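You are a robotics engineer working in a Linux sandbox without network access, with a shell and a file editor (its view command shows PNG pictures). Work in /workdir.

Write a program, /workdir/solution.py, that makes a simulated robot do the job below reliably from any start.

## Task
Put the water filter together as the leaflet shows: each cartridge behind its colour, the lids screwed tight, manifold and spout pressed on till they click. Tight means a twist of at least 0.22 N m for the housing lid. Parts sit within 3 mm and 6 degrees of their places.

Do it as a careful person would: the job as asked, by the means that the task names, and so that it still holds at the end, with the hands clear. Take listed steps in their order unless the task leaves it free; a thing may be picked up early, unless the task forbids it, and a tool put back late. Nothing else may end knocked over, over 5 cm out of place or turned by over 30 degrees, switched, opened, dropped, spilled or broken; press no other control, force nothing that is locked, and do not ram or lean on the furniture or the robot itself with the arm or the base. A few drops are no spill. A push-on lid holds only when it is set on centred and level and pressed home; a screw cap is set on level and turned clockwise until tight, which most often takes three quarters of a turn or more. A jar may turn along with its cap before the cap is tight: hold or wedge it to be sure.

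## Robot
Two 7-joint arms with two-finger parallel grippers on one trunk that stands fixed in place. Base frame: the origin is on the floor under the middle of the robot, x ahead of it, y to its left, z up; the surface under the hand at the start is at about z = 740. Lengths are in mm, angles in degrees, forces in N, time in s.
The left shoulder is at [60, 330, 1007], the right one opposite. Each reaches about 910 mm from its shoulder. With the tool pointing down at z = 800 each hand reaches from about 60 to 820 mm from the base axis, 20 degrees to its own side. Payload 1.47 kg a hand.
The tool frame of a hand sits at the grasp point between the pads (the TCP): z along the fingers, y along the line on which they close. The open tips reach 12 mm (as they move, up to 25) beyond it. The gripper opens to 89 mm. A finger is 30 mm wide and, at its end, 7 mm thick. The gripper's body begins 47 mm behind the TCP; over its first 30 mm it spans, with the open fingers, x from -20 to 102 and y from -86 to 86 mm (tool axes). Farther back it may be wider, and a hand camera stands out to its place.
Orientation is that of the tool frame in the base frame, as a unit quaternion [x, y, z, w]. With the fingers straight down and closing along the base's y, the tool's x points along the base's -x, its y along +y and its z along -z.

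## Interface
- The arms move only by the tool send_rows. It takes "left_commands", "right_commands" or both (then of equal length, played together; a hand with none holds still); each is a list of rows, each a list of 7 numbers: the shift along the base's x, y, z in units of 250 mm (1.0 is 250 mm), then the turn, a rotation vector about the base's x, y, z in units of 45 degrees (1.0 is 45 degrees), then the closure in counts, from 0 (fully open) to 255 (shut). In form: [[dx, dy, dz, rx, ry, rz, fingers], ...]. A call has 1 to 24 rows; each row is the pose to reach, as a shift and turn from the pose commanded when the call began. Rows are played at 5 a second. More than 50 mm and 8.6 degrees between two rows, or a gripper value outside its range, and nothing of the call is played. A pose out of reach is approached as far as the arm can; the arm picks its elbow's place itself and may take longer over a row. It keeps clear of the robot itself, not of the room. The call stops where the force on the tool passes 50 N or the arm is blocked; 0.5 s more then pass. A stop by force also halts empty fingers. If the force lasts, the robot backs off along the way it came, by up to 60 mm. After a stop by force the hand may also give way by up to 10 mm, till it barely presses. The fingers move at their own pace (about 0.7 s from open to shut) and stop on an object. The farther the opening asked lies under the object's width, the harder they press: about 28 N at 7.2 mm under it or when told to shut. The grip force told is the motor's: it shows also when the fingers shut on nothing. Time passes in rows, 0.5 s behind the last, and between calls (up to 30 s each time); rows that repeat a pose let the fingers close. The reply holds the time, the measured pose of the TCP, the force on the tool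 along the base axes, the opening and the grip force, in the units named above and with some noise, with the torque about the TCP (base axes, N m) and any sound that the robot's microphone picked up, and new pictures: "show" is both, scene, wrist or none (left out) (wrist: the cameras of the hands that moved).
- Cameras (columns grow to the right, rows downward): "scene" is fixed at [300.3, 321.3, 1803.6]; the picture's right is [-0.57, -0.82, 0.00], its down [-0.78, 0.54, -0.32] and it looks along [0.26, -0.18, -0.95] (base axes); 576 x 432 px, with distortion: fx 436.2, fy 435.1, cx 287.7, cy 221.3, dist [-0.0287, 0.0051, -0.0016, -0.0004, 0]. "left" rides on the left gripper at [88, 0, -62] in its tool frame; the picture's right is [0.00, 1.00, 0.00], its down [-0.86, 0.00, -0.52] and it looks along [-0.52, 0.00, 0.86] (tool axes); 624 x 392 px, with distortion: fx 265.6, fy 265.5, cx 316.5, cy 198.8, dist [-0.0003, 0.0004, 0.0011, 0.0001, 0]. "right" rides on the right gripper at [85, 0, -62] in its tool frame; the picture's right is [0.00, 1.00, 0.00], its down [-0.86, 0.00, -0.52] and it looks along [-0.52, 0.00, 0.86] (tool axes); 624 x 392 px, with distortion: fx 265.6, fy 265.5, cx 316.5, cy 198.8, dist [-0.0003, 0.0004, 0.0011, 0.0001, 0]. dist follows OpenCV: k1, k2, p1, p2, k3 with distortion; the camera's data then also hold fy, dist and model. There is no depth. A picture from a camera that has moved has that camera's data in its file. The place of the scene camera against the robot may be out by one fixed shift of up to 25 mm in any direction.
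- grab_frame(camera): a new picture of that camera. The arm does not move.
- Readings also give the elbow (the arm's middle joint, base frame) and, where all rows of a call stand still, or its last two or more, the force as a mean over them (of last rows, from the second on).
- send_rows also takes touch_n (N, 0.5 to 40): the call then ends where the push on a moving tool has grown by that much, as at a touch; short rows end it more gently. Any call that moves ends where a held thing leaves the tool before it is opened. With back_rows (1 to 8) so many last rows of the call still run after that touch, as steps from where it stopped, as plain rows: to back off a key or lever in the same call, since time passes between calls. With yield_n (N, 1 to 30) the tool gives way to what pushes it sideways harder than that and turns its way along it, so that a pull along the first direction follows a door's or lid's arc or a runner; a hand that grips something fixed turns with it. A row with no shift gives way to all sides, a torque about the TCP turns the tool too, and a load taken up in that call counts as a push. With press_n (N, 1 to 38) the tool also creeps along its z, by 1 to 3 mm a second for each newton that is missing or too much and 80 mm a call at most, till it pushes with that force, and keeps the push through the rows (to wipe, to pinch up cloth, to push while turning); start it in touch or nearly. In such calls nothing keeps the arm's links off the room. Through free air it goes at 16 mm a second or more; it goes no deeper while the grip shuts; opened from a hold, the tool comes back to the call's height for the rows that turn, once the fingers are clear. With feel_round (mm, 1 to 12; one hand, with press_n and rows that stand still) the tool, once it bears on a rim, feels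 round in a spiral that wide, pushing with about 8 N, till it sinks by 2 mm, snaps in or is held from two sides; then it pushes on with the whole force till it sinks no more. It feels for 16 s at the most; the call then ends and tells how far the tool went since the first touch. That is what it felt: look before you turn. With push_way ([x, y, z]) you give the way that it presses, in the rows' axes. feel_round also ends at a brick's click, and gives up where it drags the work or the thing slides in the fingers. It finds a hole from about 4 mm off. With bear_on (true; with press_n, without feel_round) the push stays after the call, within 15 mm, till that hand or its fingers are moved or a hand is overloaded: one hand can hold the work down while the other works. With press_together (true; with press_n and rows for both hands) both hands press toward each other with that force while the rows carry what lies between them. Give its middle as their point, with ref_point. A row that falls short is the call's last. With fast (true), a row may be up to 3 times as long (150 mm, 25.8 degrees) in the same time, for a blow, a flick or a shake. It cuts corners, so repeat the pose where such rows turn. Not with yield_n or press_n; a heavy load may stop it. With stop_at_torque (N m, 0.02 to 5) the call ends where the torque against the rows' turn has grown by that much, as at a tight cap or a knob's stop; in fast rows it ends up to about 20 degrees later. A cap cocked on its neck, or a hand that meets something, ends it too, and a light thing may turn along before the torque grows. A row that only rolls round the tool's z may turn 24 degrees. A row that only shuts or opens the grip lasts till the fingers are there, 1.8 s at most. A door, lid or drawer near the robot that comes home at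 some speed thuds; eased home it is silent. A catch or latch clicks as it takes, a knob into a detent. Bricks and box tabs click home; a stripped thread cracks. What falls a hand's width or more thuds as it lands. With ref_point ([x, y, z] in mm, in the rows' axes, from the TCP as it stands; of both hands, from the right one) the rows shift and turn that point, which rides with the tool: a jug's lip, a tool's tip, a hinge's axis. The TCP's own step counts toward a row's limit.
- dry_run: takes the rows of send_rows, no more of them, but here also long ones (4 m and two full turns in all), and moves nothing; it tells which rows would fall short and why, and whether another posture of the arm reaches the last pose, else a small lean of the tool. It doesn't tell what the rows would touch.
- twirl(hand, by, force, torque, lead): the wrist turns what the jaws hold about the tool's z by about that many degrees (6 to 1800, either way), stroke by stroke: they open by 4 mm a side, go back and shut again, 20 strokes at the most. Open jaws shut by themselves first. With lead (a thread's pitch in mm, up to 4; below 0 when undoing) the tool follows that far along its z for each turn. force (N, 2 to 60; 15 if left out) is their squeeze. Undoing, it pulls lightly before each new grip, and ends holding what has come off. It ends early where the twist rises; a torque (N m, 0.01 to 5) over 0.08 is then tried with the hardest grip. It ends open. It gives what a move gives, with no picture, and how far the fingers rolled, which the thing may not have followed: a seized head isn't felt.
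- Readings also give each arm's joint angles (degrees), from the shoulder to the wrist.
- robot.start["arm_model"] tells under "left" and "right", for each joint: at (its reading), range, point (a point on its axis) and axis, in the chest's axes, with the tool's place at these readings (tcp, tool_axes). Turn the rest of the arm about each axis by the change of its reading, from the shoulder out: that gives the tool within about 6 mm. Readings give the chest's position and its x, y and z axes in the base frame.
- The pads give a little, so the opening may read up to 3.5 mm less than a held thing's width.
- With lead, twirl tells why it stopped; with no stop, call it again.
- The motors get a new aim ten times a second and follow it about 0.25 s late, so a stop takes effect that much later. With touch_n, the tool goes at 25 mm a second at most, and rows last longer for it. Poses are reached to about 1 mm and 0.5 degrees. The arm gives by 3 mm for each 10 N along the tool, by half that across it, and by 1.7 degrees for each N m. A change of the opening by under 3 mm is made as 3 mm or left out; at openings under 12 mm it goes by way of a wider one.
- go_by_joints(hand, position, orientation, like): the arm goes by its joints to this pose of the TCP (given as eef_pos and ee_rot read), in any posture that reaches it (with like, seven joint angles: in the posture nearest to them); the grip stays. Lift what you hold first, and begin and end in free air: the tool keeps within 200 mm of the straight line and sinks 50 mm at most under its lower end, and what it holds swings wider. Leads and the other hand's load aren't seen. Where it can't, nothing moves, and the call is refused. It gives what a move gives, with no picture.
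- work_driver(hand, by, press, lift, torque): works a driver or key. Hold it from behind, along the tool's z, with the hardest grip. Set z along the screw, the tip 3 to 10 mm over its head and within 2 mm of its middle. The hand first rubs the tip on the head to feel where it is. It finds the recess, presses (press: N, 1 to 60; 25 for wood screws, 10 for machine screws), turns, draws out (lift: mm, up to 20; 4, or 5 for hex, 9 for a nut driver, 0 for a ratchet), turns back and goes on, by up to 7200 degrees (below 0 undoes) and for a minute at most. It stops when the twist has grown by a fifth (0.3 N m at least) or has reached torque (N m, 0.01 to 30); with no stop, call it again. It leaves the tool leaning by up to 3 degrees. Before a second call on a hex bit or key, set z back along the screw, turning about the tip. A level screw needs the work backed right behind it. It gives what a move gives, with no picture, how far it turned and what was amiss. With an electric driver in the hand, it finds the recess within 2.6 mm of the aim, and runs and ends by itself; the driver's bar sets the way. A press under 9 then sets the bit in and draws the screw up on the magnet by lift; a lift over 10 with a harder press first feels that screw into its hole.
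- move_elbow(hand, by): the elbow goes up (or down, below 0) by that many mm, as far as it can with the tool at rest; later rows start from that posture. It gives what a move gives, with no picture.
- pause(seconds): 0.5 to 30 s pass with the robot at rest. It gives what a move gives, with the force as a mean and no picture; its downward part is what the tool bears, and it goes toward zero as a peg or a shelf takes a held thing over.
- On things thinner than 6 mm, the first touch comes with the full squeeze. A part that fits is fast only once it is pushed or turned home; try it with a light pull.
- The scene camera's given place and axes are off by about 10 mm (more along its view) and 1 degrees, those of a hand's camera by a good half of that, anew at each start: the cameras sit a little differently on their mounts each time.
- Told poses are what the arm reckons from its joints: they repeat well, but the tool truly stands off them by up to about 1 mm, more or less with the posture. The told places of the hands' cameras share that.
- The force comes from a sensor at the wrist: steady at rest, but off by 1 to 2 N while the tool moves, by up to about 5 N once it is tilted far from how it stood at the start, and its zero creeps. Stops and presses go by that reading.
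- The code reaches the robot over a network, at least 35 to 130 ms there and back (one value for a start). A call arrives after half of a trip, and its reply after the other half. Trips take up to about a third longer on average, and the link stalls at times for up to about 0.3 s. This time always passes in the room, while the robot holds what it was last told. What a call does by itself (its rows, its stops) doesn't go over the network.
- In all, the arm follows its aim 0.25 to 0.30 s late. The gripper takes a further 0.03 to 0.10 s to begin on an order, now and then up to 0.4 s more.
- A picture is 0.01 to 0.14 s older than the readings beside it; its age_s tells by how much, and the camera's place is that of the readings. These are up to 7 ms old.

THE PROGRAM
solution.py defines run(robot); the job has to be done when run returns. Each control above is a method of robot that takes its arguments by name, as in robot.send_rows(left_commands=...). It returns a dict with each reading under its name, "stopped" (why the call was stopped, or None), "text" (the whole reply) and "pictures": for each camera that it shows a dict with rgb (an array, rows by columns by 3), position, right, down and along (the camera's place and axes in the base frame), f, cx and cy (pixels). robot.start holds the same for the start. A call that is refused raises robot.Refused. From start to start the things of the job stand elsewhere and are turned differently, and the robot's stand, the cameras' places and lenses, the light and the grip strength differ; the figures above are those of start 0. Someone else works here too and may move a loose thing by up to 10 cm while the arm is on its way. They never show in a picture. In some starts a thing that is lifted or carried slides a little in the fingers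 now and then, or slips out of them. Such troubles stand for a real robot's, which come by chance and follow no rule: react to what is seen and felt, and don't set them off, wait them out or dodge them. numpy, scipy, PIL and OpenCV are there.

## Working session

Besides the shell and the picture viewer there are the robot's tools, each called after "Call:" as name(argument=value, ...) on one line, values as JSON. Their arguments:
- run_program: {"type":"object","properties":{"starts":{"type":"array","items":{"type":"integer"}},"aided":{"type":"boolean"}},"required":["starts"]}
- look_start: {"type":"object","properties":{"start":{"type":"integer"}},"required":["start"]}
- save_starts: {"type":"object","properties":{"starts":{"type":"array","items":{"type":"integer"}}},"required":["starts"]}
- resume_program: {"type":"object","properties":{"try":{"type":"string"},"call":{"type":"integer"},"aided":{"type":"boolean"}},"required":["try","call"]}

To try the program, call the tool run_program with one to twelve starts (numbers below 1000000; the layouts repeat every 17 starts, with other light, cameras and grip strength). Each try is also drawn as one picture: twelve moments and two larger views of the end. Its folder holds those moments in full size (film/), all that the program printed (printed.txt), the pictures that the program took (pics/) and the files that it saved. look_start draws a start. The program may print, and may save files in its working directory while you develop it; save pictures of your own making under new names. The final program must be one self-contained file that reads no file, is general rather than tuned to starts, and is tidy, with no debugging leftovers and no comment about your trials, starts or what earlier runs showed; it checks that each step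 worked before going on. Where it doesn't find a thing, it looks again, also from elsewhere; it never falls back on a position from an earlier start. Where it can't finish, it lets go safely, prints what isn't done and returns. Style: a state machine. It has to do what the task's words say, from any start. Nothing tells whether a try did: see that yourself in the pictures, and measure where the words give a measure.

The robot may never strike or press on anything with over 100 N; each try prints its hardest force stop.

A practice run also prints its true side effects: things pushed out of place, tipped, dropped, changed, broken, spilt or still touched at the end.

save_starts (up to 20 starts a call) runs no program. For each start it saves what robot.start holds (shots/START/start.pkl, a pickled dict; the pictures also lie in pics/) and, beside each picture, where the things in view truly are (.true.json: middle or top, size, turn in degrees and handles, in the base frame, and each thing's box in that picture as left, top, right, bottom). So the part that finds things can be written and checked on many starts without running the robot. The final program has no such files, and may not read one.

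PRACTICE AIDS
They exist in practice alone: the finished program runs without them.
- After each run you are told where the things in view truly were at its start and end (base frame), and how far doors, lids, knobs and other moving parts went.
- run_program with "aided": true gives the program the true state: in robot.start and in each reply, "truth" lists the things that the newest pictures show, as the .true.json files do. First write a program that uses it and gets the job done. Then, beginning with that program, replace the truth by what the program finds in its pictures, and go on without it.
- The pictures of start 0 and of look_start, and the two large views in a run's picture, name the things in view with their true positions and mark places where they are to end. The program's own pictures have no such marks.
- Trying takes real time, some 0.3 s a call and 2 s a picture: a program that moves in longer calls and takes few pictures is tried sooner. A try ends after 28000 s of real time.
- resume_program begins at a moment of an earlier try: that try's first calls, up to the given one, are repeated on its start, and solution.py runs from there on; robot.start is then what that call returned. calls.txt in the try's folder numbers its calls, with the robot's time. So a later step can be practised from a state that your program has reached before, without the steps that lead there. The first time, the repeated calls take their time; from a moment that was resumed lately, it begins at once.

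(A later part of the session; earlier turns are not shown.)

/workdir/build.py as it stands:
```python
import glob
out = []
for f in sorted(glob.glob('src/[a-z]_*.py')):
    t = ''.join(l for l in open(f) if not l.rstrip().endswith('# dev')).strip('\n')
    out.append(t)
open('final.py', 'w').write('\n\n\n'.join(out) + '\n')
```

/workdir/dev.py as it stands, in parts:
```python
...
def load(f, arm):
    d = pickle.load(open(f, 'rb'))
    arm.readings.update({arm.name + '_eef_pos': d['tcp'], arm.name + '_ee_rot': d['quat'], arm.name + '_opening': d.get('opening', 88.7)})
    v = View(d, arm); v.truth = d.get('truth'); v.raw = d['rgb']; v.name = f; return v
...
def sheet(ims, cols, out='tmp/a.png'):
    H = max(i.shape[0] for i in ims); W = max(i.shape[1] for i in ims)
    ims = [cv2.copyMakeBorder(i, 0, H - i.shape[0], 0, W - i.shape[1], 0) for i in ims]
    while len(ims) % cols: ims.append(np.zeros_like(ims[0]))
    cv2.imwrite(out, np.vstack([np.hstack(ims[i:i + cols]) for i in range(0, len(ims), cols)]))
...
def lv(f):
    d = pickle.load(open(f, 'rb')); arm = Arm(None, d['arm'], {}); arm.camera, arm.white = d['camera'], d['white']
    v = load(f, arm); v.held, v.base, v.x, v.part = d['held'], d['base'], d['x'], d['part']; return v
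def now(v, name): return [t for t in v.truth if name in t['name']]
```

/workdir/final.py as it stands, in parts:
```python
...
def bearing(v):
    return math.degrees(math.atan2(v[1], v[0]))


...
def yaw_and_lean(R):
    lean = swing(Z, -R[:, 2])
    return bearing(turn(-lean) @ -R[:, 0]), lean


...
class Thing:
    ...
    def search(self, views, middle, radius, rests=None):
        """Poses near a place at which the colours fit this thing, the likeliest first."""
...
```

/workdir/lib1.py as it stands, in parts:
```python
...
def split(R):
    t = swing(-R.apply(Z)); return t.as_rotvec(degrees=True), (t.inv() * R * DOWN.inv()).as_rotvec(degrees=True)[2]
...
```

```bash
cd /workdir && python build.py && cp final.py solution.py && python -c "import solution" && wc solution.py; grep -h -E "felt" runs/035_*/log.txt | cut -c1-260; grep -h -A1 -E "set_on \[(spout|manifold|lid)" runs/035_*/log.txt | grep -E "foot" | tr '\n' ' '; for d in runs/035_*; do echo $d $(grep -c "set_on" $d/log.txt); done
```

```text
 1546  8179 67774 solution.py
   felt {'stopped': None, 'time': 866.8, 'the right tool went since the first touch': [1.1, -1.0, -0.3]}
   felt {'stopped': None, 'time': 828.5, 'the right tool went since the first touch': [-1.7, -1.4, -0.5]}
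   foot [ 0.3  0.4 -0.3]    foot [ 0.   0.2 -0.1]    foot [ 0.  -0.7 -0.3]    foot [-0.1  0.2 -0.8]    foot [0.2 0.1 0.7]    foot [ 0.6  0.  -0.5]    foot [-0.2  0.4 -0.6]    foot [ 0.2 -0.2 -0.2]    foot [-0.2 -0.7 -0.6]    foot [ 0.3 -0.   0.7]    foot [-0.3  0.5 -0.1]    foot [ 0.5 -0.4 -0.2]    foot [-0.2  0.3  0.5]    foot [ 0.5  0.2 -0.6]    foot [ 0. -0.  0.]    foot [ 0.3  0.2 -0.1]    foot [-0.7 -1.  -0.2]    foot [ 0.1  0.2 -0.6]    foot [ 0.2  0.1 -0.1]    foot [-0.4 -0.2 -0.4]    foot [ 0.1 -0.1 -0.2]    foot [-0.1 -0.2 -0.5]    foot [ 0.8 -0.4  0. ]    foot [ 0.4  0.6 -0.8]    foot [-0.3 -0.4 -1.1]    foot [-0.2 -0.2 -0.2]    foot [ 0.1 -0.3 -0.5]    foot [0.6 0.1 0.8]    foot [ 0.  -0.3 -0.6]    foot [-0.1  0.1 -0.5]    foot [-0.5 -0.3 -0.4]    foot [-0.2  0.  -0.6]    foot [-0.4 -0.   0.5]    foot [-0.2  0.3 -0.3]    foot [ 0.2  0.2 -0.6]    foot [ 0.3 -0.7 -0.4]    foot [-0.  -0.4 -0.9]    foot [ 0.1 -0.1  0.5] runs/035_start10 11
runs/035_start13 11
runs/035_start14 11
runs/035_start16 11
runs/035_start2 11
runs/035_start3 11
runs/035_start8 11
runs/035_start9 11
```

```bash
cd /workdir && ls runs/035_start14/v03[0-4]* runs/035_start14/v029*; sed -n 113,135p runs/035_start14/log.txt | cut -c1-150; python - <<'E'
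import pickle,glob
for f in sorted(glob.glob('runs/035_start14/v0*pkl')):
    n=int(f.split('/v')[1][:4])
    if 295<n<345:
        d=pickle.load(open(f,'rb'))
        print(f[-22:], [(t['centre'],t['tilt']) for t in d['truth'] if 'housing lid' in t['name']])
E
sed -n 299,310p runs/035_start14/calls.txt | cut -c1-200; cat dev.py | head -60
```

```text
runs/035_start14/v0293_check_lid.pkl
runs/035_start14/v0295_check_lid.pkl
runs/035_start14/v0299_find_lid.pkl
runs/035_start14/v0301_pick_lid.pkl
runs/035_start14/v0312_find_lid.pkl
runs/035_start14/v0314_pick_lid.pkl
runs/035_start14/v0321_align_lid.pkl
runs/035_start14/v0334_check_lid.pkl
runs/035_start14/v0336_check_lid.pkl
runs/035_start14/v0340_find_lid.pkl
runs/035_start14/v0344_find_lid.pkl
runs/035_start14/v0346_pick_lid.pkl
#336 643s find [lid on housing 3]
   TROUBLE it is not where it was seen right [ 451.  -391.5  894.7] 88.8
   > lid on housing 3: it is not where it was seen
#340 650s recover [lid on housing 3]
#342 653s find [lid on housing 3]
   right [ 476.5 -341.3  746. ] err [0.5 0.7 0.5] tilt 0.0/0
#344 655s pick [lid on housing 3]
   tool [ 476.2 -341.8  775.2] lean [ 0. -0.  0.] twist 163 opening 56.0 held [ 0.5  0.  29.5]
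#354 670s align [lid on housing 3]
   hold [ 0.5  0.  29.5] d [0. 0. 0.] [0. 0. 0.] before err [-0.1  0.6 -0. ] tilt 0.4/1 after err [-0.1  0.6 -0. ] tilt 0.4/1 0.64
#360 683s set_on [lid on housing 3]
   foot [-0.2  0.3  0.5]
#363 688s screw [lid on housing 3]
   #364 twirl stopped: the twist at the wrist rose to the torque asked for 909.0
#366 751s check [lid on housing 3]
   q 0.81 off [ 0.1 -0.3 -0.1] err [-0.1  1.   0.4] tilt 0.4/0 high 54
#371 760s find [manifold]
   right [ 533.4 -311.9  746. ] err [0.4 0.1 0. ] tilt 0.0/0
#375 767s pick [manifold]
   tool [ 533.5 -312.4  775.3] lean [ 0. -0.  0.] twist 97 opening 23.9 held [-0.7  0.  29.1]
#382 779s align [manifold]
   hold [-0.7  0.  29.1] d [0. 0. 0.] [0. 0. 0.] before err [ 0.1 -0.2  0. ] tilt 0.1/0 after err [ 0.1 -0.2  0. ] tilt 0.1/0 0.86
#390 790s set_on [manifold]
t14/v0299_find_lid.pkl [([450.0, -222.0, 772.0], 0), ([532.0, 115.0, 866.0], 0), ([450.0, -392.0, 772.0], 0)]
t14/v0301_pick_lid.pkl [([450.0, -222.0, 772.0], 0), ([532.0, 115.0, 866.0], 0), ([476.0, -342.0, 772.0], 0)]
t14/v0312_find_lid.pkl [([450.0, -222.0, 772.0], 0), ([532.0, 115.0, 866.0], 0), ([476.0, -342.0, 772.0], 0)]
t14/v0314_pick_lid.pkl [([450.0, -222.0, 772.0], 0), ([532.0, 115.0, 866.0], 0), ([476.0, -342.0, 772.0], 0)]
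14/v0321_align_lid.pkl [([535.0, 30.0, 893.0], 0), ([532.0, 115.0, 866.0], 0), ([476.0, -342.0, 772.0], 0)]
14/v0334_check_lid.pkl [([535.0, 30.0, 866.0], 0), ([532.0, 115.0, 866.0], 0), ([476.0, -342.0, 772.0], 0)]
14/v0336_check_lid.pkl [([535.0, 30.0, 866.0], 0), ([532.0, 115.0, 866.0], 0), ([476.0, -342.0, 772.0], 0)]
t14/v0340_find_lid.pkl [([535.0, 30.0, 866.0], 0), ([532.0, 115.0, 866.0], 0), ([476.0, -342.0, 772.0], 0)]
t14/v0344_find_lid.pkl [([535.0, 30.0, 866.0], 0), ([532.0, 115.0, 866.0], 0), ([476.0, -342.0, 772.0], 0)]
299 529.3 s send_rows
300 530.5 s send_rows
301 531.3 s send_rows
302 532.5 s send_rows
303 533.3 s send_rows
304 534.1 s send_rows
305 534.9 s send_rows
306 535.7 s send_rows
307 538.1 s send_rows
308 539.2 s send_rows
309 540.1 s send_rows
310 542.3 s send_rows
import pickle, glob, os, time
from src.f_job import *
DATA = {8: 'runs/019_start8', **{s: f'runs/020_start{s}' for s in (1, 3, 6, 9, 11, 12, 14)}}
def load(f, arm):
    d = pickle.load(open(f, 'rb'))
    arm.readings.update({arm.name + '_eef_pos': d['tcp'], arm.name + '_ee_rot': d['quat'], arm.name + '_opening': d.get('opening', 88.7)})
    v = View(d, arm); v.truth = d.get('truth'); v.raw = d['rgb']; v.name = f; return v
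def true(v, name): return [t for t in v.truth if name in t['name']]
def draw(v, pts, sc=3, pad=15, box=None, col=(0, 255, 255), cam=False):
    uv = v.pixels(pts[:, :3]) if cam else v.project(pts[:, :3])
    lo = np.clip(uv.min(0) - pad, 0, [600, 370]).astype(int); hi = np.clip(uv.max(0) + pad, lo + 10, [624, 392]).astype(int)
    if box: lo, hi = np.array(box[:2]), np.array(box[2:])
    im = cv2.resize(np.clip(v.raw[lo[1]:hi[1], lo[0]:hi[0], ::-1] * 1.3, 0, 255).astype(np.uint8), None, fx=sc, fy=sc, interpolation=cv2.INTER_CUBIC)
    for u in uv: cv2.circle(im, tuple(int(k) for k in ((u - lo + .5) * sc - .5)), 1, col, -1)
    return np.ascontiguousarray(im[::-1, ::-1])
def sheet(ims, cols, out='tmp/a.png'):
    H = max(i.shape[0] for i in ims); W = max(i.shape[1] for i in ims)
    ims = [cv2.copyMakeBorder(i, 0, H - i.shape[0], 0, W - i.shape[1], 0) for i in ims]
    while len(ims) % cols: ims.append(np.zeros_like(ims[0]))
    cv2.imwrite(out, np.vstack([np.hstack(ims[i:i + cols]) for i in range(0, len(ims), cols)]))
def shown(pose, outline, v):
    return pose @ outline(pose.inverse() @ v.camera.p)[:, :3]
def rect(v, O, A, B, ar, br, sc=4, grid=10):
    a = np.arange(ar[0], ar[1], 1 / sc); b = np.arange(br[1], br[0], -1 / sc)
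    P = np.array(O, float) + a[None, :, None] * np.array(A, float) + b[:, None, None] * np.array(B, float)
    uv = v.project(P).astype(np.float32)
    im = np.ascontiguousarray(np.clip(cv2.remap(v.raw, uv, None, cv2.INTER_CUBIC)[:, :, ::-1] * 1.3, 0, 255).astype(np.uint8))
    for t in range(int(np.ceil(ar[0] / grid) * grid), ar[1], grid):
        x = int((t - ar[0]) * sc); cv2.putText(im, str(t), (x - 10, 10), 0, 0.35, (0, 255, 255), 1)
        for w in range(int(np.ceil(br[0] / grid) * grid), br[1], grid):
            y = int((br[1] - w) * sc); cv2.drawMarker(im, (x, y), (0, 0, 255), cv2.MARKER_CROSS, 3, 1); cv2.putText(im, str(w), (0, y + 4), 0, 0.35, (0, 255, 255), 1)
    return im
def setup(s, h):
    cal = pickle.load(open('tmp/cal.pk', 'rb')); arm = Arm(None, h, {}); arm.camera, base = cal[s, h][:2]
    if len(cal[s, h]) > 2: arm.white = cal[s, h][2]
    return arm, base, lambda n: load(f'{DATA[s]}/{h[0]}_{n}.pkl', arm)
def tpose(t, z): return Pose([*t['centre'][:2], z], turn(Z * t['yaw']))
_T = {}
def true(v, name):
    d = os.path.dirname(v.name)
    if d not in _T: _T[d] = pickle.load(open(d + '/r_sp1.pkl', 'rb'))['truth'] if os.path.exists(d + '/r_sp1.pkl') else None
    return [t for t in _T[d] or v.truth if name in t['name']]
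def dims(model, g0, gs, pose, spread, views, signal):
    g0 = np.array(g0, float); gs = np.array(gs, float); g = g0.copy(); sp = np.array(spread, float)
    for reach in (4, 2, 1.5):
        obs = []
        for v in views:
            pl = v.camera.inverse() @ pose; eye = pl.inverse().p; o = model(g, eye)
            p, at, ac, _ = find_edges(v, pl, o, reach, signal); obs.append((eye, [np.flatnonzero((o[:, :3] == q).all(1))[0] for q in p], at, ac))
        r = lambda y: np.concatenate([((v.project(pose.nudged(y[:6] * sp) @ model(g0 + y[6:] * gs, e)[i, :3]) - at) * ac).sum(1) for v, (e, i, at, ac) in zip(views, obs)] + [y * .2])
        sol = least_squares(r, np.zeros(6 + len(g0)), loss='cauchy', f_scale=.4); pose = pose.nudged(sol.x[:6] * sp); g = g0 + sol.x[6:] * gs
    return g, pose, np.mean(abs(sol.fun) < .7)
np.set_printoptions(suppress=True, linewidth=200)
def lv(f):
    d = pickle.load(open(f, 'rb')); arm = Arm(None, d['arm'], {}); arm.camera, arm.white = d['camera'], d['white']
    v = load(f, arm); v.held, v.base, v.x, v.part = d['held'], d['base'], d['x'], d['part']; return v
def now(v, name): return [t for t in v.truth if name in t['name']]
```

Call:
run_program(starts=[17,18])

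```text
start 17: the program ran to its end; ended at 841 s after 408 calls; force stops 0; side effects: none; picture: runs/036_start17/film.png
truly, at the start (base frame, mm): water filter base middle [575.0, 155.0, 817.0], turned -92.0 degrees; sediment cartridge middle [714.0, 459.0, 796.0], turned 179.0 degrees; sealing ring middle [535.0, 516.0, 753.0], turned -47.0 degrees; carbon cartridge middle [695.0, 377.0, 796.0], turned -90.0 degrees; sealing ring middle [491.0, 352.0, 754.0], turned 102.0 degrees; mineral cartridge middle [698.0, 625.0, 790.0], turned -11.0 degrees; sealing ring middle [600.0, 359.0, 753.0], turned -48.0 degrees; housing lid middle [560.0, -77.0, 772.0], turned -90.0 degrees; housing lid middle [560.0, -160.0, 772.0], turned -90.0 degrees; housing lid middle [560.0, -243.0, 772.0], turned -90.0 degrees; pipe manifold middle [650.0, -160.0, 767.0], turned -90.0 degrees; swivel spout middle [725.0, -156.0, 795.0], turned -180.0 degrees; cartridge tray middle [635.0, 460.0, 748.0], turned -90.0 degrees; filter lid tray middle [635.0, -160.0, 758.0], turned -90.0 degrees
truly, at the end (base frame, mm): water filter base middle [573.0, 155.0, 817.0], turned -92.0 degrees; sediment cartridge middle [586.0, 261.0, 820.0], turned 158.0 degrees; sealing ring middle [582.0, 176.0, 837.0], turned -123.0 degrees; carbon cartridge middle [583.0, 176.0, 820.0], turned -122.0 degrees; sealing ring middle [585.0, 260.0, 837.0], turned -58.0 degrees; mineral cartridge middle [580.0, 90.0, 820.0], turned -61.0 degrees; sealing ring middle [579.0, 90.0, 837.0], turned 157.0 degrees; housing lid middle [586.0, 259.0, 866.0], turned 59.0 degrees; housing lid middle [583.0, 175.0, 866.0], turned 127.0 degrees; housing lid middle [580.0, 90.0, 866.0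], turned 115.0 degrees; pipe manifold middle [582.0, 145.0, 902.0], turned -92.0 degrees; swivel spout middle [545.0, 31.0, 959.0], turned -92.0 degrees; cartridge tray middle [635.0, 460.0, 748.0], turned -90.0 degrees
lid on housing 2: it is not where it was seen
lid on housing 2: it is not where it was seen
The water filter is put together.

start 18: the program ran to its end; ended at 854 s after 409 calls; force stops 0; side effects: none; picture: runs/036_start18/film.png
truly, at the start (base frame, mm): water filter base middle [570.0, -1.0, 817.0], turned -82.0 degrees; sediment cartridge middle [645.0, 310.0, 796.0], turned -90.0 degrees; sealing ring middle [442.0, 142.0, 742.0], turned 10.0 degrees; carbon cartridge middle [645.0, 227.0, 796.0], turned -90.0 degrees; sealing ring middle [714.0, 402.0, 758.0], turned -147.0 degrees; mineral cartridge middle [645.0, 393.0, 796.0], turned -90.0 degrees; sealing ring middle [617.0, 479.0, 742.0], turned 16.0 degrees; housing lid middle [483.0, -229.0, 772.0], turned -88.0 degrees; housing lid middle [486.0, -312.0, 772.0], turned -88.0 degrees; housing lid middle [489.0, -395.0, 772.0], turned -88.0 degrees; pipe manifold middle [576.0, -308.0, 767.0], turned -88.0 degrees; swivel spout middle [651.0, -301.0, 795.0], turned -178.0 degrees; filter lid tray middle [561.0, -309.0, 758.0], turned -88.0 degrees; cartridge tray middle [585.0, 310.0, 748.0], turned -90.0 degrees
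truly, at the end (base frame, mm): water filter base middle [569.0, -1.0, 817.0], turned -82.0 degrees; sediment cartridge middle [564.0, 103.0, 820.0], turned -110.0 degrees; sealing ring middle [564.0, 103.0, 837.0], turned 23.0 degrees; carbon cartridge middle [575.0, 18.0, 820.0], turned -111.0 degrees; sealing ring middle [585.0, -64.0, 837.0], turned 135.0 degrees; mineral cartridge middle [586.0, -65.0, 820.0], turned -132.0 degrees; sealing ring middle [574.0, 21.0, 837.0], turned -26.0 degrees; housing lid middle [575.0, 20.0, 866.0], turned 99.0 degrees; housing lid middle [564.0, 104.0, 866.0], turned 129.0 degrees; housing lid middle [586.0, -65.0, 866.0], turned 119.0 degrees; pipe manifold middle [579.0, -10.0, 902.0], turned -82.0 degrees; swivel spout middle [561.0, -128.0, 959.0], turned -83.0 degrees; filter lid tray middle [561.0, -309.0, 758.0], turned -88.0 degrees
sealing ring on housing 1: it is not where it was seen
sealing ring on housing 1: it is not where it was seen
The water filter is put together.
```

```bash
cd /workdir && cp final.py fallback_036.py; tail -22 runs/035_start14/log.txt | cut -c1-200; python - <<'E'
import pickle,glob,numpy as np
from dev import *
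for s in (14,16,3,8,2,9,10,13):
  print(s)
  for f in sorted(glob.glob(f'runs/035_start{s}/v0*spout.pkl')):
    d=pickle.load(open(f,'rb'))
    T={t['name']:t for t in d['truth']}
    R=Rotation.from_quat(d['quat']).as_matrix()
    print('  ',f[-22:], [(k[:6],T[k]['yaw']) for k in ('swivel spout','water filter base','pipe manifold') if k in T], 'base est',round(bearing(d['base'].R[:,0]),1),'tool',round(yaw_and_lean(R)[0],1))
E
```

```text
#382 779s align [manifold]
   hold [-0.7  0.  29.1] d [0. 0. 0.] [0. 0. 0.] before err [ 0.1 -0.2  0. ] tilt 0.1/0 after err [ 0.1 -0.2  0. ] tilt 0.1/0 0.86
#390 790s set_on [manifold]
   foot [ 0.5  0.2 -0.6]
#393 795s press [manifold]
   #397 heard snap ([0.0, -0.2, -0.1], [-1.7, -2.0, 13.9])
#400 802s check [manifold]
   q 0.67 off [ 0.6 -0.5  1.3] err [0.1 0.6 1.3] tilt 1.0/0 high 317
#404 808s find [spout]
   right [ 605.7 -346.8  746. ] err [ 0.4  0.7 -0.1] tilt 0.6/1
#408 816s pick [spout]
   tool [ 605.5 -345.8  816.4] lean [-0.7 -0.1  0. ] twist 273 opening 9.9 held [-0.3  0.  72.4]
#418 833s align [spout]
#426 843s set_on [spout]
   felt {'stopped': None, 'time': 866.8, 'the right tool went since the first touch': [1.1, -1.0, -0.3]}
   foot [ 1.4 -1.7  0.2]
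#430 868s press [spout]
   #434 heard snap ([0.1, -0.3, -0.1], [-6.4, -1.6, 22.4])
#437 876s check [spout]
   q 0.54 off [ 1.4 -0.7  1.1] err [ 0.1  3.7 -0.5] tilt 1.5/0 high 327
#442 885s finish [spout]
   > The water filter is put together.
14
   4/v0406_find_spout.pkl [('swivel', 176.0), ('water ', -89.0), ('pipe m', -89.0)] base est -89.1 tool -29.7
   4/v0408_find_spout.pkl [('swivel', 176.0), ('water ', -89.0), ('pipe m', -89.0)] base est -89.1 tool -112.0
   4/v0411_pick_spout.pkl [('swivel', 176.0), ('water ', -89.0), ('pipe m', -89.0)] base est -89.1 tool 85.2
   /v0421_align_spout.pkl [('swivel', -88.0), ('water ', -89.0), ('pipe m', -89.0)] base est -89.1 tool -178.7
   /v0440_check_spout.pkl [('swivel', -85.0), ('water ', -90.0), ('pipe m', -90.0)] base est -89.1 tool -5.6
   /v0442_check_spout.pkl [('swivel', -85.0), ('water ', -90.0), ('pipe m', -90.0)] base est -89.1 tool -5.5
16
   6/v0361_find_spout.pkl [('swivel', 179.0), ('water ', -89.0), ('pipe m', -89.0)] base est -89.1 tool -16.8
   6/v0363_find_spout.pkl [('swivel', 179.0), ('water ', -89.0), ('pipe m', -89.0)] base est -89.1 tool -99.2
   6/v0366_pick_spout.pkl [('swivel', 179.0), ('water ', -89.0), ('pipe m', -89.0)] base est -89.1 tool 88.9
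   /v0377_align_spout.pkl [('swivel', -89.0), ('water ', -89.0), ('pipe m', -89.0)] base est -89.1 tool -179.0
   /v0394_check_spout.pkl [('swivel', -87.0), ('water ', -90.0), ('pipe m', -89.0)] base est -89.0 tool 1.0
   /v0396_check_spout.pkl [('swivel', -87.0), ('water ', -90.0), ('pipe m', -89.0)] base est -89.0 tool 1.1
3
   3/v0389_find_spout.pkl [('swivel', -179.0), ('water ', -95.0), ('pipe m', -95.0)] base est -95.0 tool -15.2
   3/v0391_find_spout.pkl [('swivel', -179.0), ('water ', -95.0), ('pipe m', -95.0)] base est -95.0 tool -97.2
   3/v0394_pick_spout.pkl [('swivel', -179.0), ('water ', -95.0), ('pipe m', -95.0)] base est -95.0 tool 91.8
   /v0403_align_spout.pkl [('swivel', -94.0), ('water ', -95.0), ('pipe m', -95.0)] base est -95.0 tool 174.8
   /v0421_check_spout.pkl [('swivel', -93.0), ('water ', -95.0), ('pipe m', -95.0)] base est -94.9 tool -4.6
   /v0423_check_spout.pkl [('swivel', -93.0), ('water ', -95.0), ('pipe m', -95.0)] base est -94.9 tool -5.2
8
   8/v0415_find_spout.pkl [('swivel', -176.0), ('water ', -97.0), ('pipe m', -97.0)] base est -96.4 tool -19.9
   8/v0417_find_spout.pkl [('swivel', -176.0), ('water ', -97.0), ('pipe m', -97.0)] base est -96.4 tool -102.0
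   8/v0420_pick_spout.pkl [('swivel', -176.0), ('water ', -97.0), ('pipe m', -97.0)] base est -96.4 tool 94.6
   /v0430_align_spout.pkl [('swivel', -95.0), ('water ', -97.0), ('pipe m', -97.0)] base est -96.4 tool 173.3
   /v0450_check_spout.pkl [('swivel', -95.0), ('water ', -97.0), ('pipe m', -97.0)] base est -96.7 tool -7.0
   /v0452_check_spout.pkl [('swivel', -95.0), ('water ', -97.0), ('pipe m', -97.0)] base est -96.7 tool -6.9
2
   2/v0381_find_spout.pkl [('swivel', -180.0), ('water ', -91.0), ('pipe m', -91.0)] base est -90.9 tool -23.7
   2/v0383_find_spout.pkl [('swivel', -180.0), ('water ', -91.0), ('pipe m', -91.0)] base est -90.9 tool -106.0
   2/v0386_pick_spout.pkl [('swivel', -180.0), ('water ', -91.0), ('pipe m', -91.0)] base est -90.9 tool 90.3
   /v0396_align_spout.pkl [('swivel', -90.0), ('water ', -91.0), ('pipe m', -91.0)] base est -90.9 tool 179.1
   /v0413_check_spout.pkl [('swivel', -91.0), ('water ', -91.0), ('pipe m', -91.0)] base est -91.1 tool -1.1
   /v0415_check_spout.pkl [('swivel', -91.0), ('water ', -91.0), ('pipe m', -91.0)] base est -91.1 tool -1.0
9
   9/v0341_find_spout.pkl [('swivel', 176.0), ('water ', -90.0), ('pipe m', -90.0)] base est -90.2 tool -12.9
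   9/v0343_find_spout.pkl [('swivel', 176.0), ('water ', -90.0), ('pipe m', -90.0)] base est -90.2 tool -94.6
   9/v0346_pick_spout.pkl [('swivel', 176.0), ('water ', -90.0), ('pipe m', -90.0)] base est -90.2 tool 86.3
   /v0356_align_spout.pkl [('swivel', -90.0), ('water ', -90.0), ('pipe m', -90.0)] base est -90.2 tool 179.4
   /v0373_check_spout.pkl [('swivel', -90.0), ('water ', -90.0), ('pipe m', -90.0)] base est -90.3 tool -0.5
   /v0375_check_spout.pkl [('swivel', -90.0), ('water ', -90.0), ('pipe m', -90.0)] base est -90.3 tool -0.3
10
   0/v0407_find_spout.pkl [('swivel', 177.0), ('water ', -88.0), ('pipe m', -88.0)] base est -87.8 tool -6.7
   0/v0409_find_spout.pkl [('swivel', 177.0), ('water ', -88.0), ('pipe m', -88.0)] base est -87.8 tool -88.3
   0/v0412_pick_spout.pkl [('swivel', 177.0), ('water ', -88.0), ('pipe m', -88.0)] base est -87.8 tool 86.4
   /v0421_align_spout.pkl [('swivel', -87.0), ('water ', -88.0), ('pipe m', -88.0)] base est -87.8 tool -177.8
   /v0440_check_spout.pkl [('swivel', -88.0), ('water ', -88.0), ('pipe m', -88.0)] base est -88.2 tool 1.9
   /v0442_check_spout.pkl [('swivel', -88.0), ('water ', -88.0), ('pipe m', -88.0)] base est -88.2 tool 1.8
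13
   3/v0370_find_spout.pkl [('swivel', -174.0), ('water ', -88.0), ('pipe m', -88.0)] base est -87.5 tool -23.2
   3/v0372_find_spout.pkl [('swivel', -174.0), ('water ', -88.0), ('pipe m', -88.0)] base est -87.5 tool -105.9
   3/v0375_pick_spout.pkl [('swivel', -174.0), ('water ', -88.0), ('pipe m', -88.0)] base est -87.5 tool 97.2
   /v0385_align_spout.pkl [('swivel', -88.0), ('water ', -88.0), ('pipe m', -88.0)] base est -87.5 tool -177.7
   /v0406_check_spout.pkl [('swivel', -88.0), ('water ', -88.0), ('pipe m', -88.0)] base est -87.5 tool -4.6
   /v0408_check_spout.pkl [('swivel', -88.0), ('water ', -88.0), ('pipe m', -88.0)] base est -87.5 tool -4.4
```

```bash
cd /workdir && grep -h -B1 "heard snap" runs/03[3-5]_*/log.txt | grep -v "^--" | paste - - | python -c "
import sys,re
for l in sys.stdin:
    m=re.match(r'#(\d+) \S+ press \[(\w+)\]\s+#(\d+) heard snap (.*)',l)
    if m: print(m[2][0], int(m[3])-int(m[1]), round(max(abs(f[2]) for f in eval(m[4]))), end=' | ')
"; echo; grep -h -A1 " check \[" runs/035_*/log.txt | grep -v "^--" | paste - - | python -c "
import sys,re,collections,numpy as np
D=collections.defaultdict(list)
for l in sys.stdin:
    m=re.search(r'check \[(\w+).*q (\S+) off \[(.*?)\].*tilt (\S+)/(\S+)',l)
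    if m: D[m[1]].append([float(m[2]),*np.abs(np.array(m[3].split(),float)),float(m[4]),float(m[5])])
for k,v in D.items():
    v=np.array(v); v=v[v[:,5]<5]; print(k,len(v),'q min',v[:,0].min(),'max off/tilt',v[:,1:].max(0))
"; grep -h "hold \[" runs/035_*/log.txt | awk '{print}' | python -c "
import sys,re,numpy as np
for l in sys.stdin:
    m=re.search(r' d \[(.*?)\]',l); d=np.array(m[1].split(),float)
    if abs(d[2])>2: print(l.strip()[:170])
"; cat runs/033_start15/log.txt | grep -A12 "pick \[spout" | head -30 | cut -c1-170
```

```text
s 4 16 | m 6 18 | s 6 20 | m 4 12 | s 7 22 | m 4 14 | s 4 22 | m 3 8 | s 2 15 | m 4 15 | s 4 16 | m 4 9 | s 5 16 | m 4 11 | s 6 19 | m 3 9 | s 4 14 | 
white 8 q min 0.74 max off/tilt [0.6 0.8 0.5 0.8 0. ]
black 8 q min 0.62 max off/tilt [0.6 1.2 0.5 0.6 0. ]
orange 8 q min 0.83 max off/tilt [0.5 0.9 0.8 0.6 0. ]
sealing 24 q min 0.54 max off/tilt [1.1 1.7 1.1 2.  0. ]
lid 24 q min 0.64 max off/tilt [2.3 1.1 0.9 1.1 0. ]
manifold 8 q min 0.64 max off/tilt [2.  0.5 1.5 3.  0. ]
spout 8 q min 0.48 max off/tilt [1.6 1.5 1.7 1.6 0. ]
hold [-12.8  25.3  24.9] d [-2.8  1.8 -5.1] [-12.1   2.7   3.8] before err [ 3.1  1.8 -3.8] tilt 26.1/18 after err [ 0.5 -1.6  0.6] tilt 18.1/18 1.0
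hold [-4.4 23.7 15.8] d [-0.1  0.2 -2.2] [-4.4 -0.3  0.3] before err [ 0.8  0.2 -1.1] tilt 17.1/18 after err [ 0.1 -0.1  0.9] tilt 17.8/18 0.98
hold [-10.3  24.9  19.1] d [-2.8  1.4 -9.9] [-12.8   5.9   4.1] before err [ 5.4  3.  -5.8] tilt 27.6/20 after err [0.6 0.2 2.9] tilt 19.3/20 0.88
hold [ -0.7 -23.4  20.4] d [-1.2  0.1 -2.6] [ 6.4 -5.3 -0.8] before err [-0.8 -0.2 -1.9] tilt 14.3/7 after err [0.3 0.9 0.5] tilt 6.2/7 0.96
#392 724s pick [spout]
   tool [ 676.1 -139.9  815.7] lean [-0.9  0.4  0. ] twist 106 opening 9.9 held [-0.2  0.  72.4]
#402 736s align [spout]
   #403 send_rows stopped: stopped in row 11 (right hand): the held thing left the tool; the commanded pose is now the measured one 
   TROUBLE it slipped out of the fingers right [610.7 -17.4 918.8] 0.0
   > spout: it slipped out of the fingers
#403 739s recover [spout]
#405 741s find [spout]
   right [ 675.7 -140.4  745.5] err [ 0.2 -1.  -0.4] tilt 0.5/1
#405 741s sweep [spout]
#422 767s find [spout]
   TROUBLE it is not where it was seen left [ 675.9  480.  1014.1] 88.4
   > spout: it is not where it was seen
```

```bash
cd /workdir && ls runs/033_start15/v04* | head -20; python - <<'E'
from dev import *
fs=sorted(glob.glob('runs/033_start15/v04[01]*pkl'))
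ims=[]
for f in fs[:6]:
    v=lv(f); print(f, v.tool.p.round(), now(v,'spout'))
    ims.append(np.ascontiguousarray(v.raw[::-1,::-1,::-1]))
sheet(ims[:4],2)
E
```

```text
runs/033_start15/v0407_sweep_spout.pkl
runs/033_start15/v0409_sweep_spout.pkl
runs/033_start15/v0411_sweep_spout.pkl
runs/033_start15/v0413_sweep_spout.pkl
runs/033_start15/v0416_sweep_spout.pkl
runs/033_start15/v0418_sweep_spout.pkl
runs/033_start15/v0420_sweep_spout.pkl
runs/033_start15/v0422_sweep_spout.pkl
runs/033_start15/v0424_find_spout.pkl
runs/033_start15/v0426_find_spout.pkl
runs/033_start15/v0428_find_spout.pkl
runs/033_start15/v0433_sweep_spout.pkl
runs/033_start15/v0435_sweep_spout.pkl
runs/033_start15/v0437_sweep_spout.pkl
runs/033_start15/v0439_sweep_spout.pkl
runs/033_start15/v0442_sweep_spout.pkl
runs/033_start15/v0444_sweep_spout.pkl
runs/033_start15/v0446_sweep_spout.pkl
runs/033_start15/v0448_sweep_spout.pkl
runs/033_start15/v0450_find_spout.pkl
runs/033_start15/v0407_sweep_spout.pkl [ 480. -130. 1072.] [{'name': 'swivel spout', 'centre': [575.0, 13.0, 763.0], 'size': [18.0, 84.0, 99.0], 'yaw': -93.0, 'tilt': 72, 'foot_top_z': [736.0, 790.0]}]
runs/033_start15/v0409_sweep_spout.pkl [ 400. -330. 1070.] [{'name': 'swivel spout', 'centre': [575.0, 13.0, 763.0], 'size': [18.0, 84.0, 99.0], 'yaw': -93.0, 'tilt': 72, 'foot_top_z': [736.0, 790.0]}]
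runs/033_start15/v0411_sweep_spout.pkl [ 451.   59. 1070.] [{'name': 'swivel spout', 'centre': [575.0, 13.0, 763.0], 'size': [18.0, 84.0, 99.0], 'yaw': -93.0, 'tilt': 72, 'foot_top_z': [736.0, 790.0]}]
runs/033_start15/v0413_sweep_spout.pkl [ 599. -279. 1069.] [{'name': 'swivel spout', 'centre': [575.0, 13.0, 763.0], 'size': [18.0, 84.0, 99.0], 'yaw': -93.0, 'tilt': 72, 'foot_top_z': [736.0, 790.0]}]
runs/033_start15/v0416_sweep_spout.pkl [ 430.  329. 1070.] [{'name': 'swivel spout', 'centre': [575.0, 13.0, 763.0], 'size': [18.0, 84.0, 99.0], 'yaw': -93.0, 'tilt': 72, 'foot_top_z': [736.0, 790.0]}]
runs/033_start15/v0418_sweep_spout.pkl [ 520.  521. 1070.] [{'name': 'swivel spout', 'centre': [575.0, 13.0, 763.0], 'size': [18.0, 84.0, 99.0], 'yaw': -93.0, 'tilt': 72, 'foot_top_z': [736.0, 790.0]}]
```

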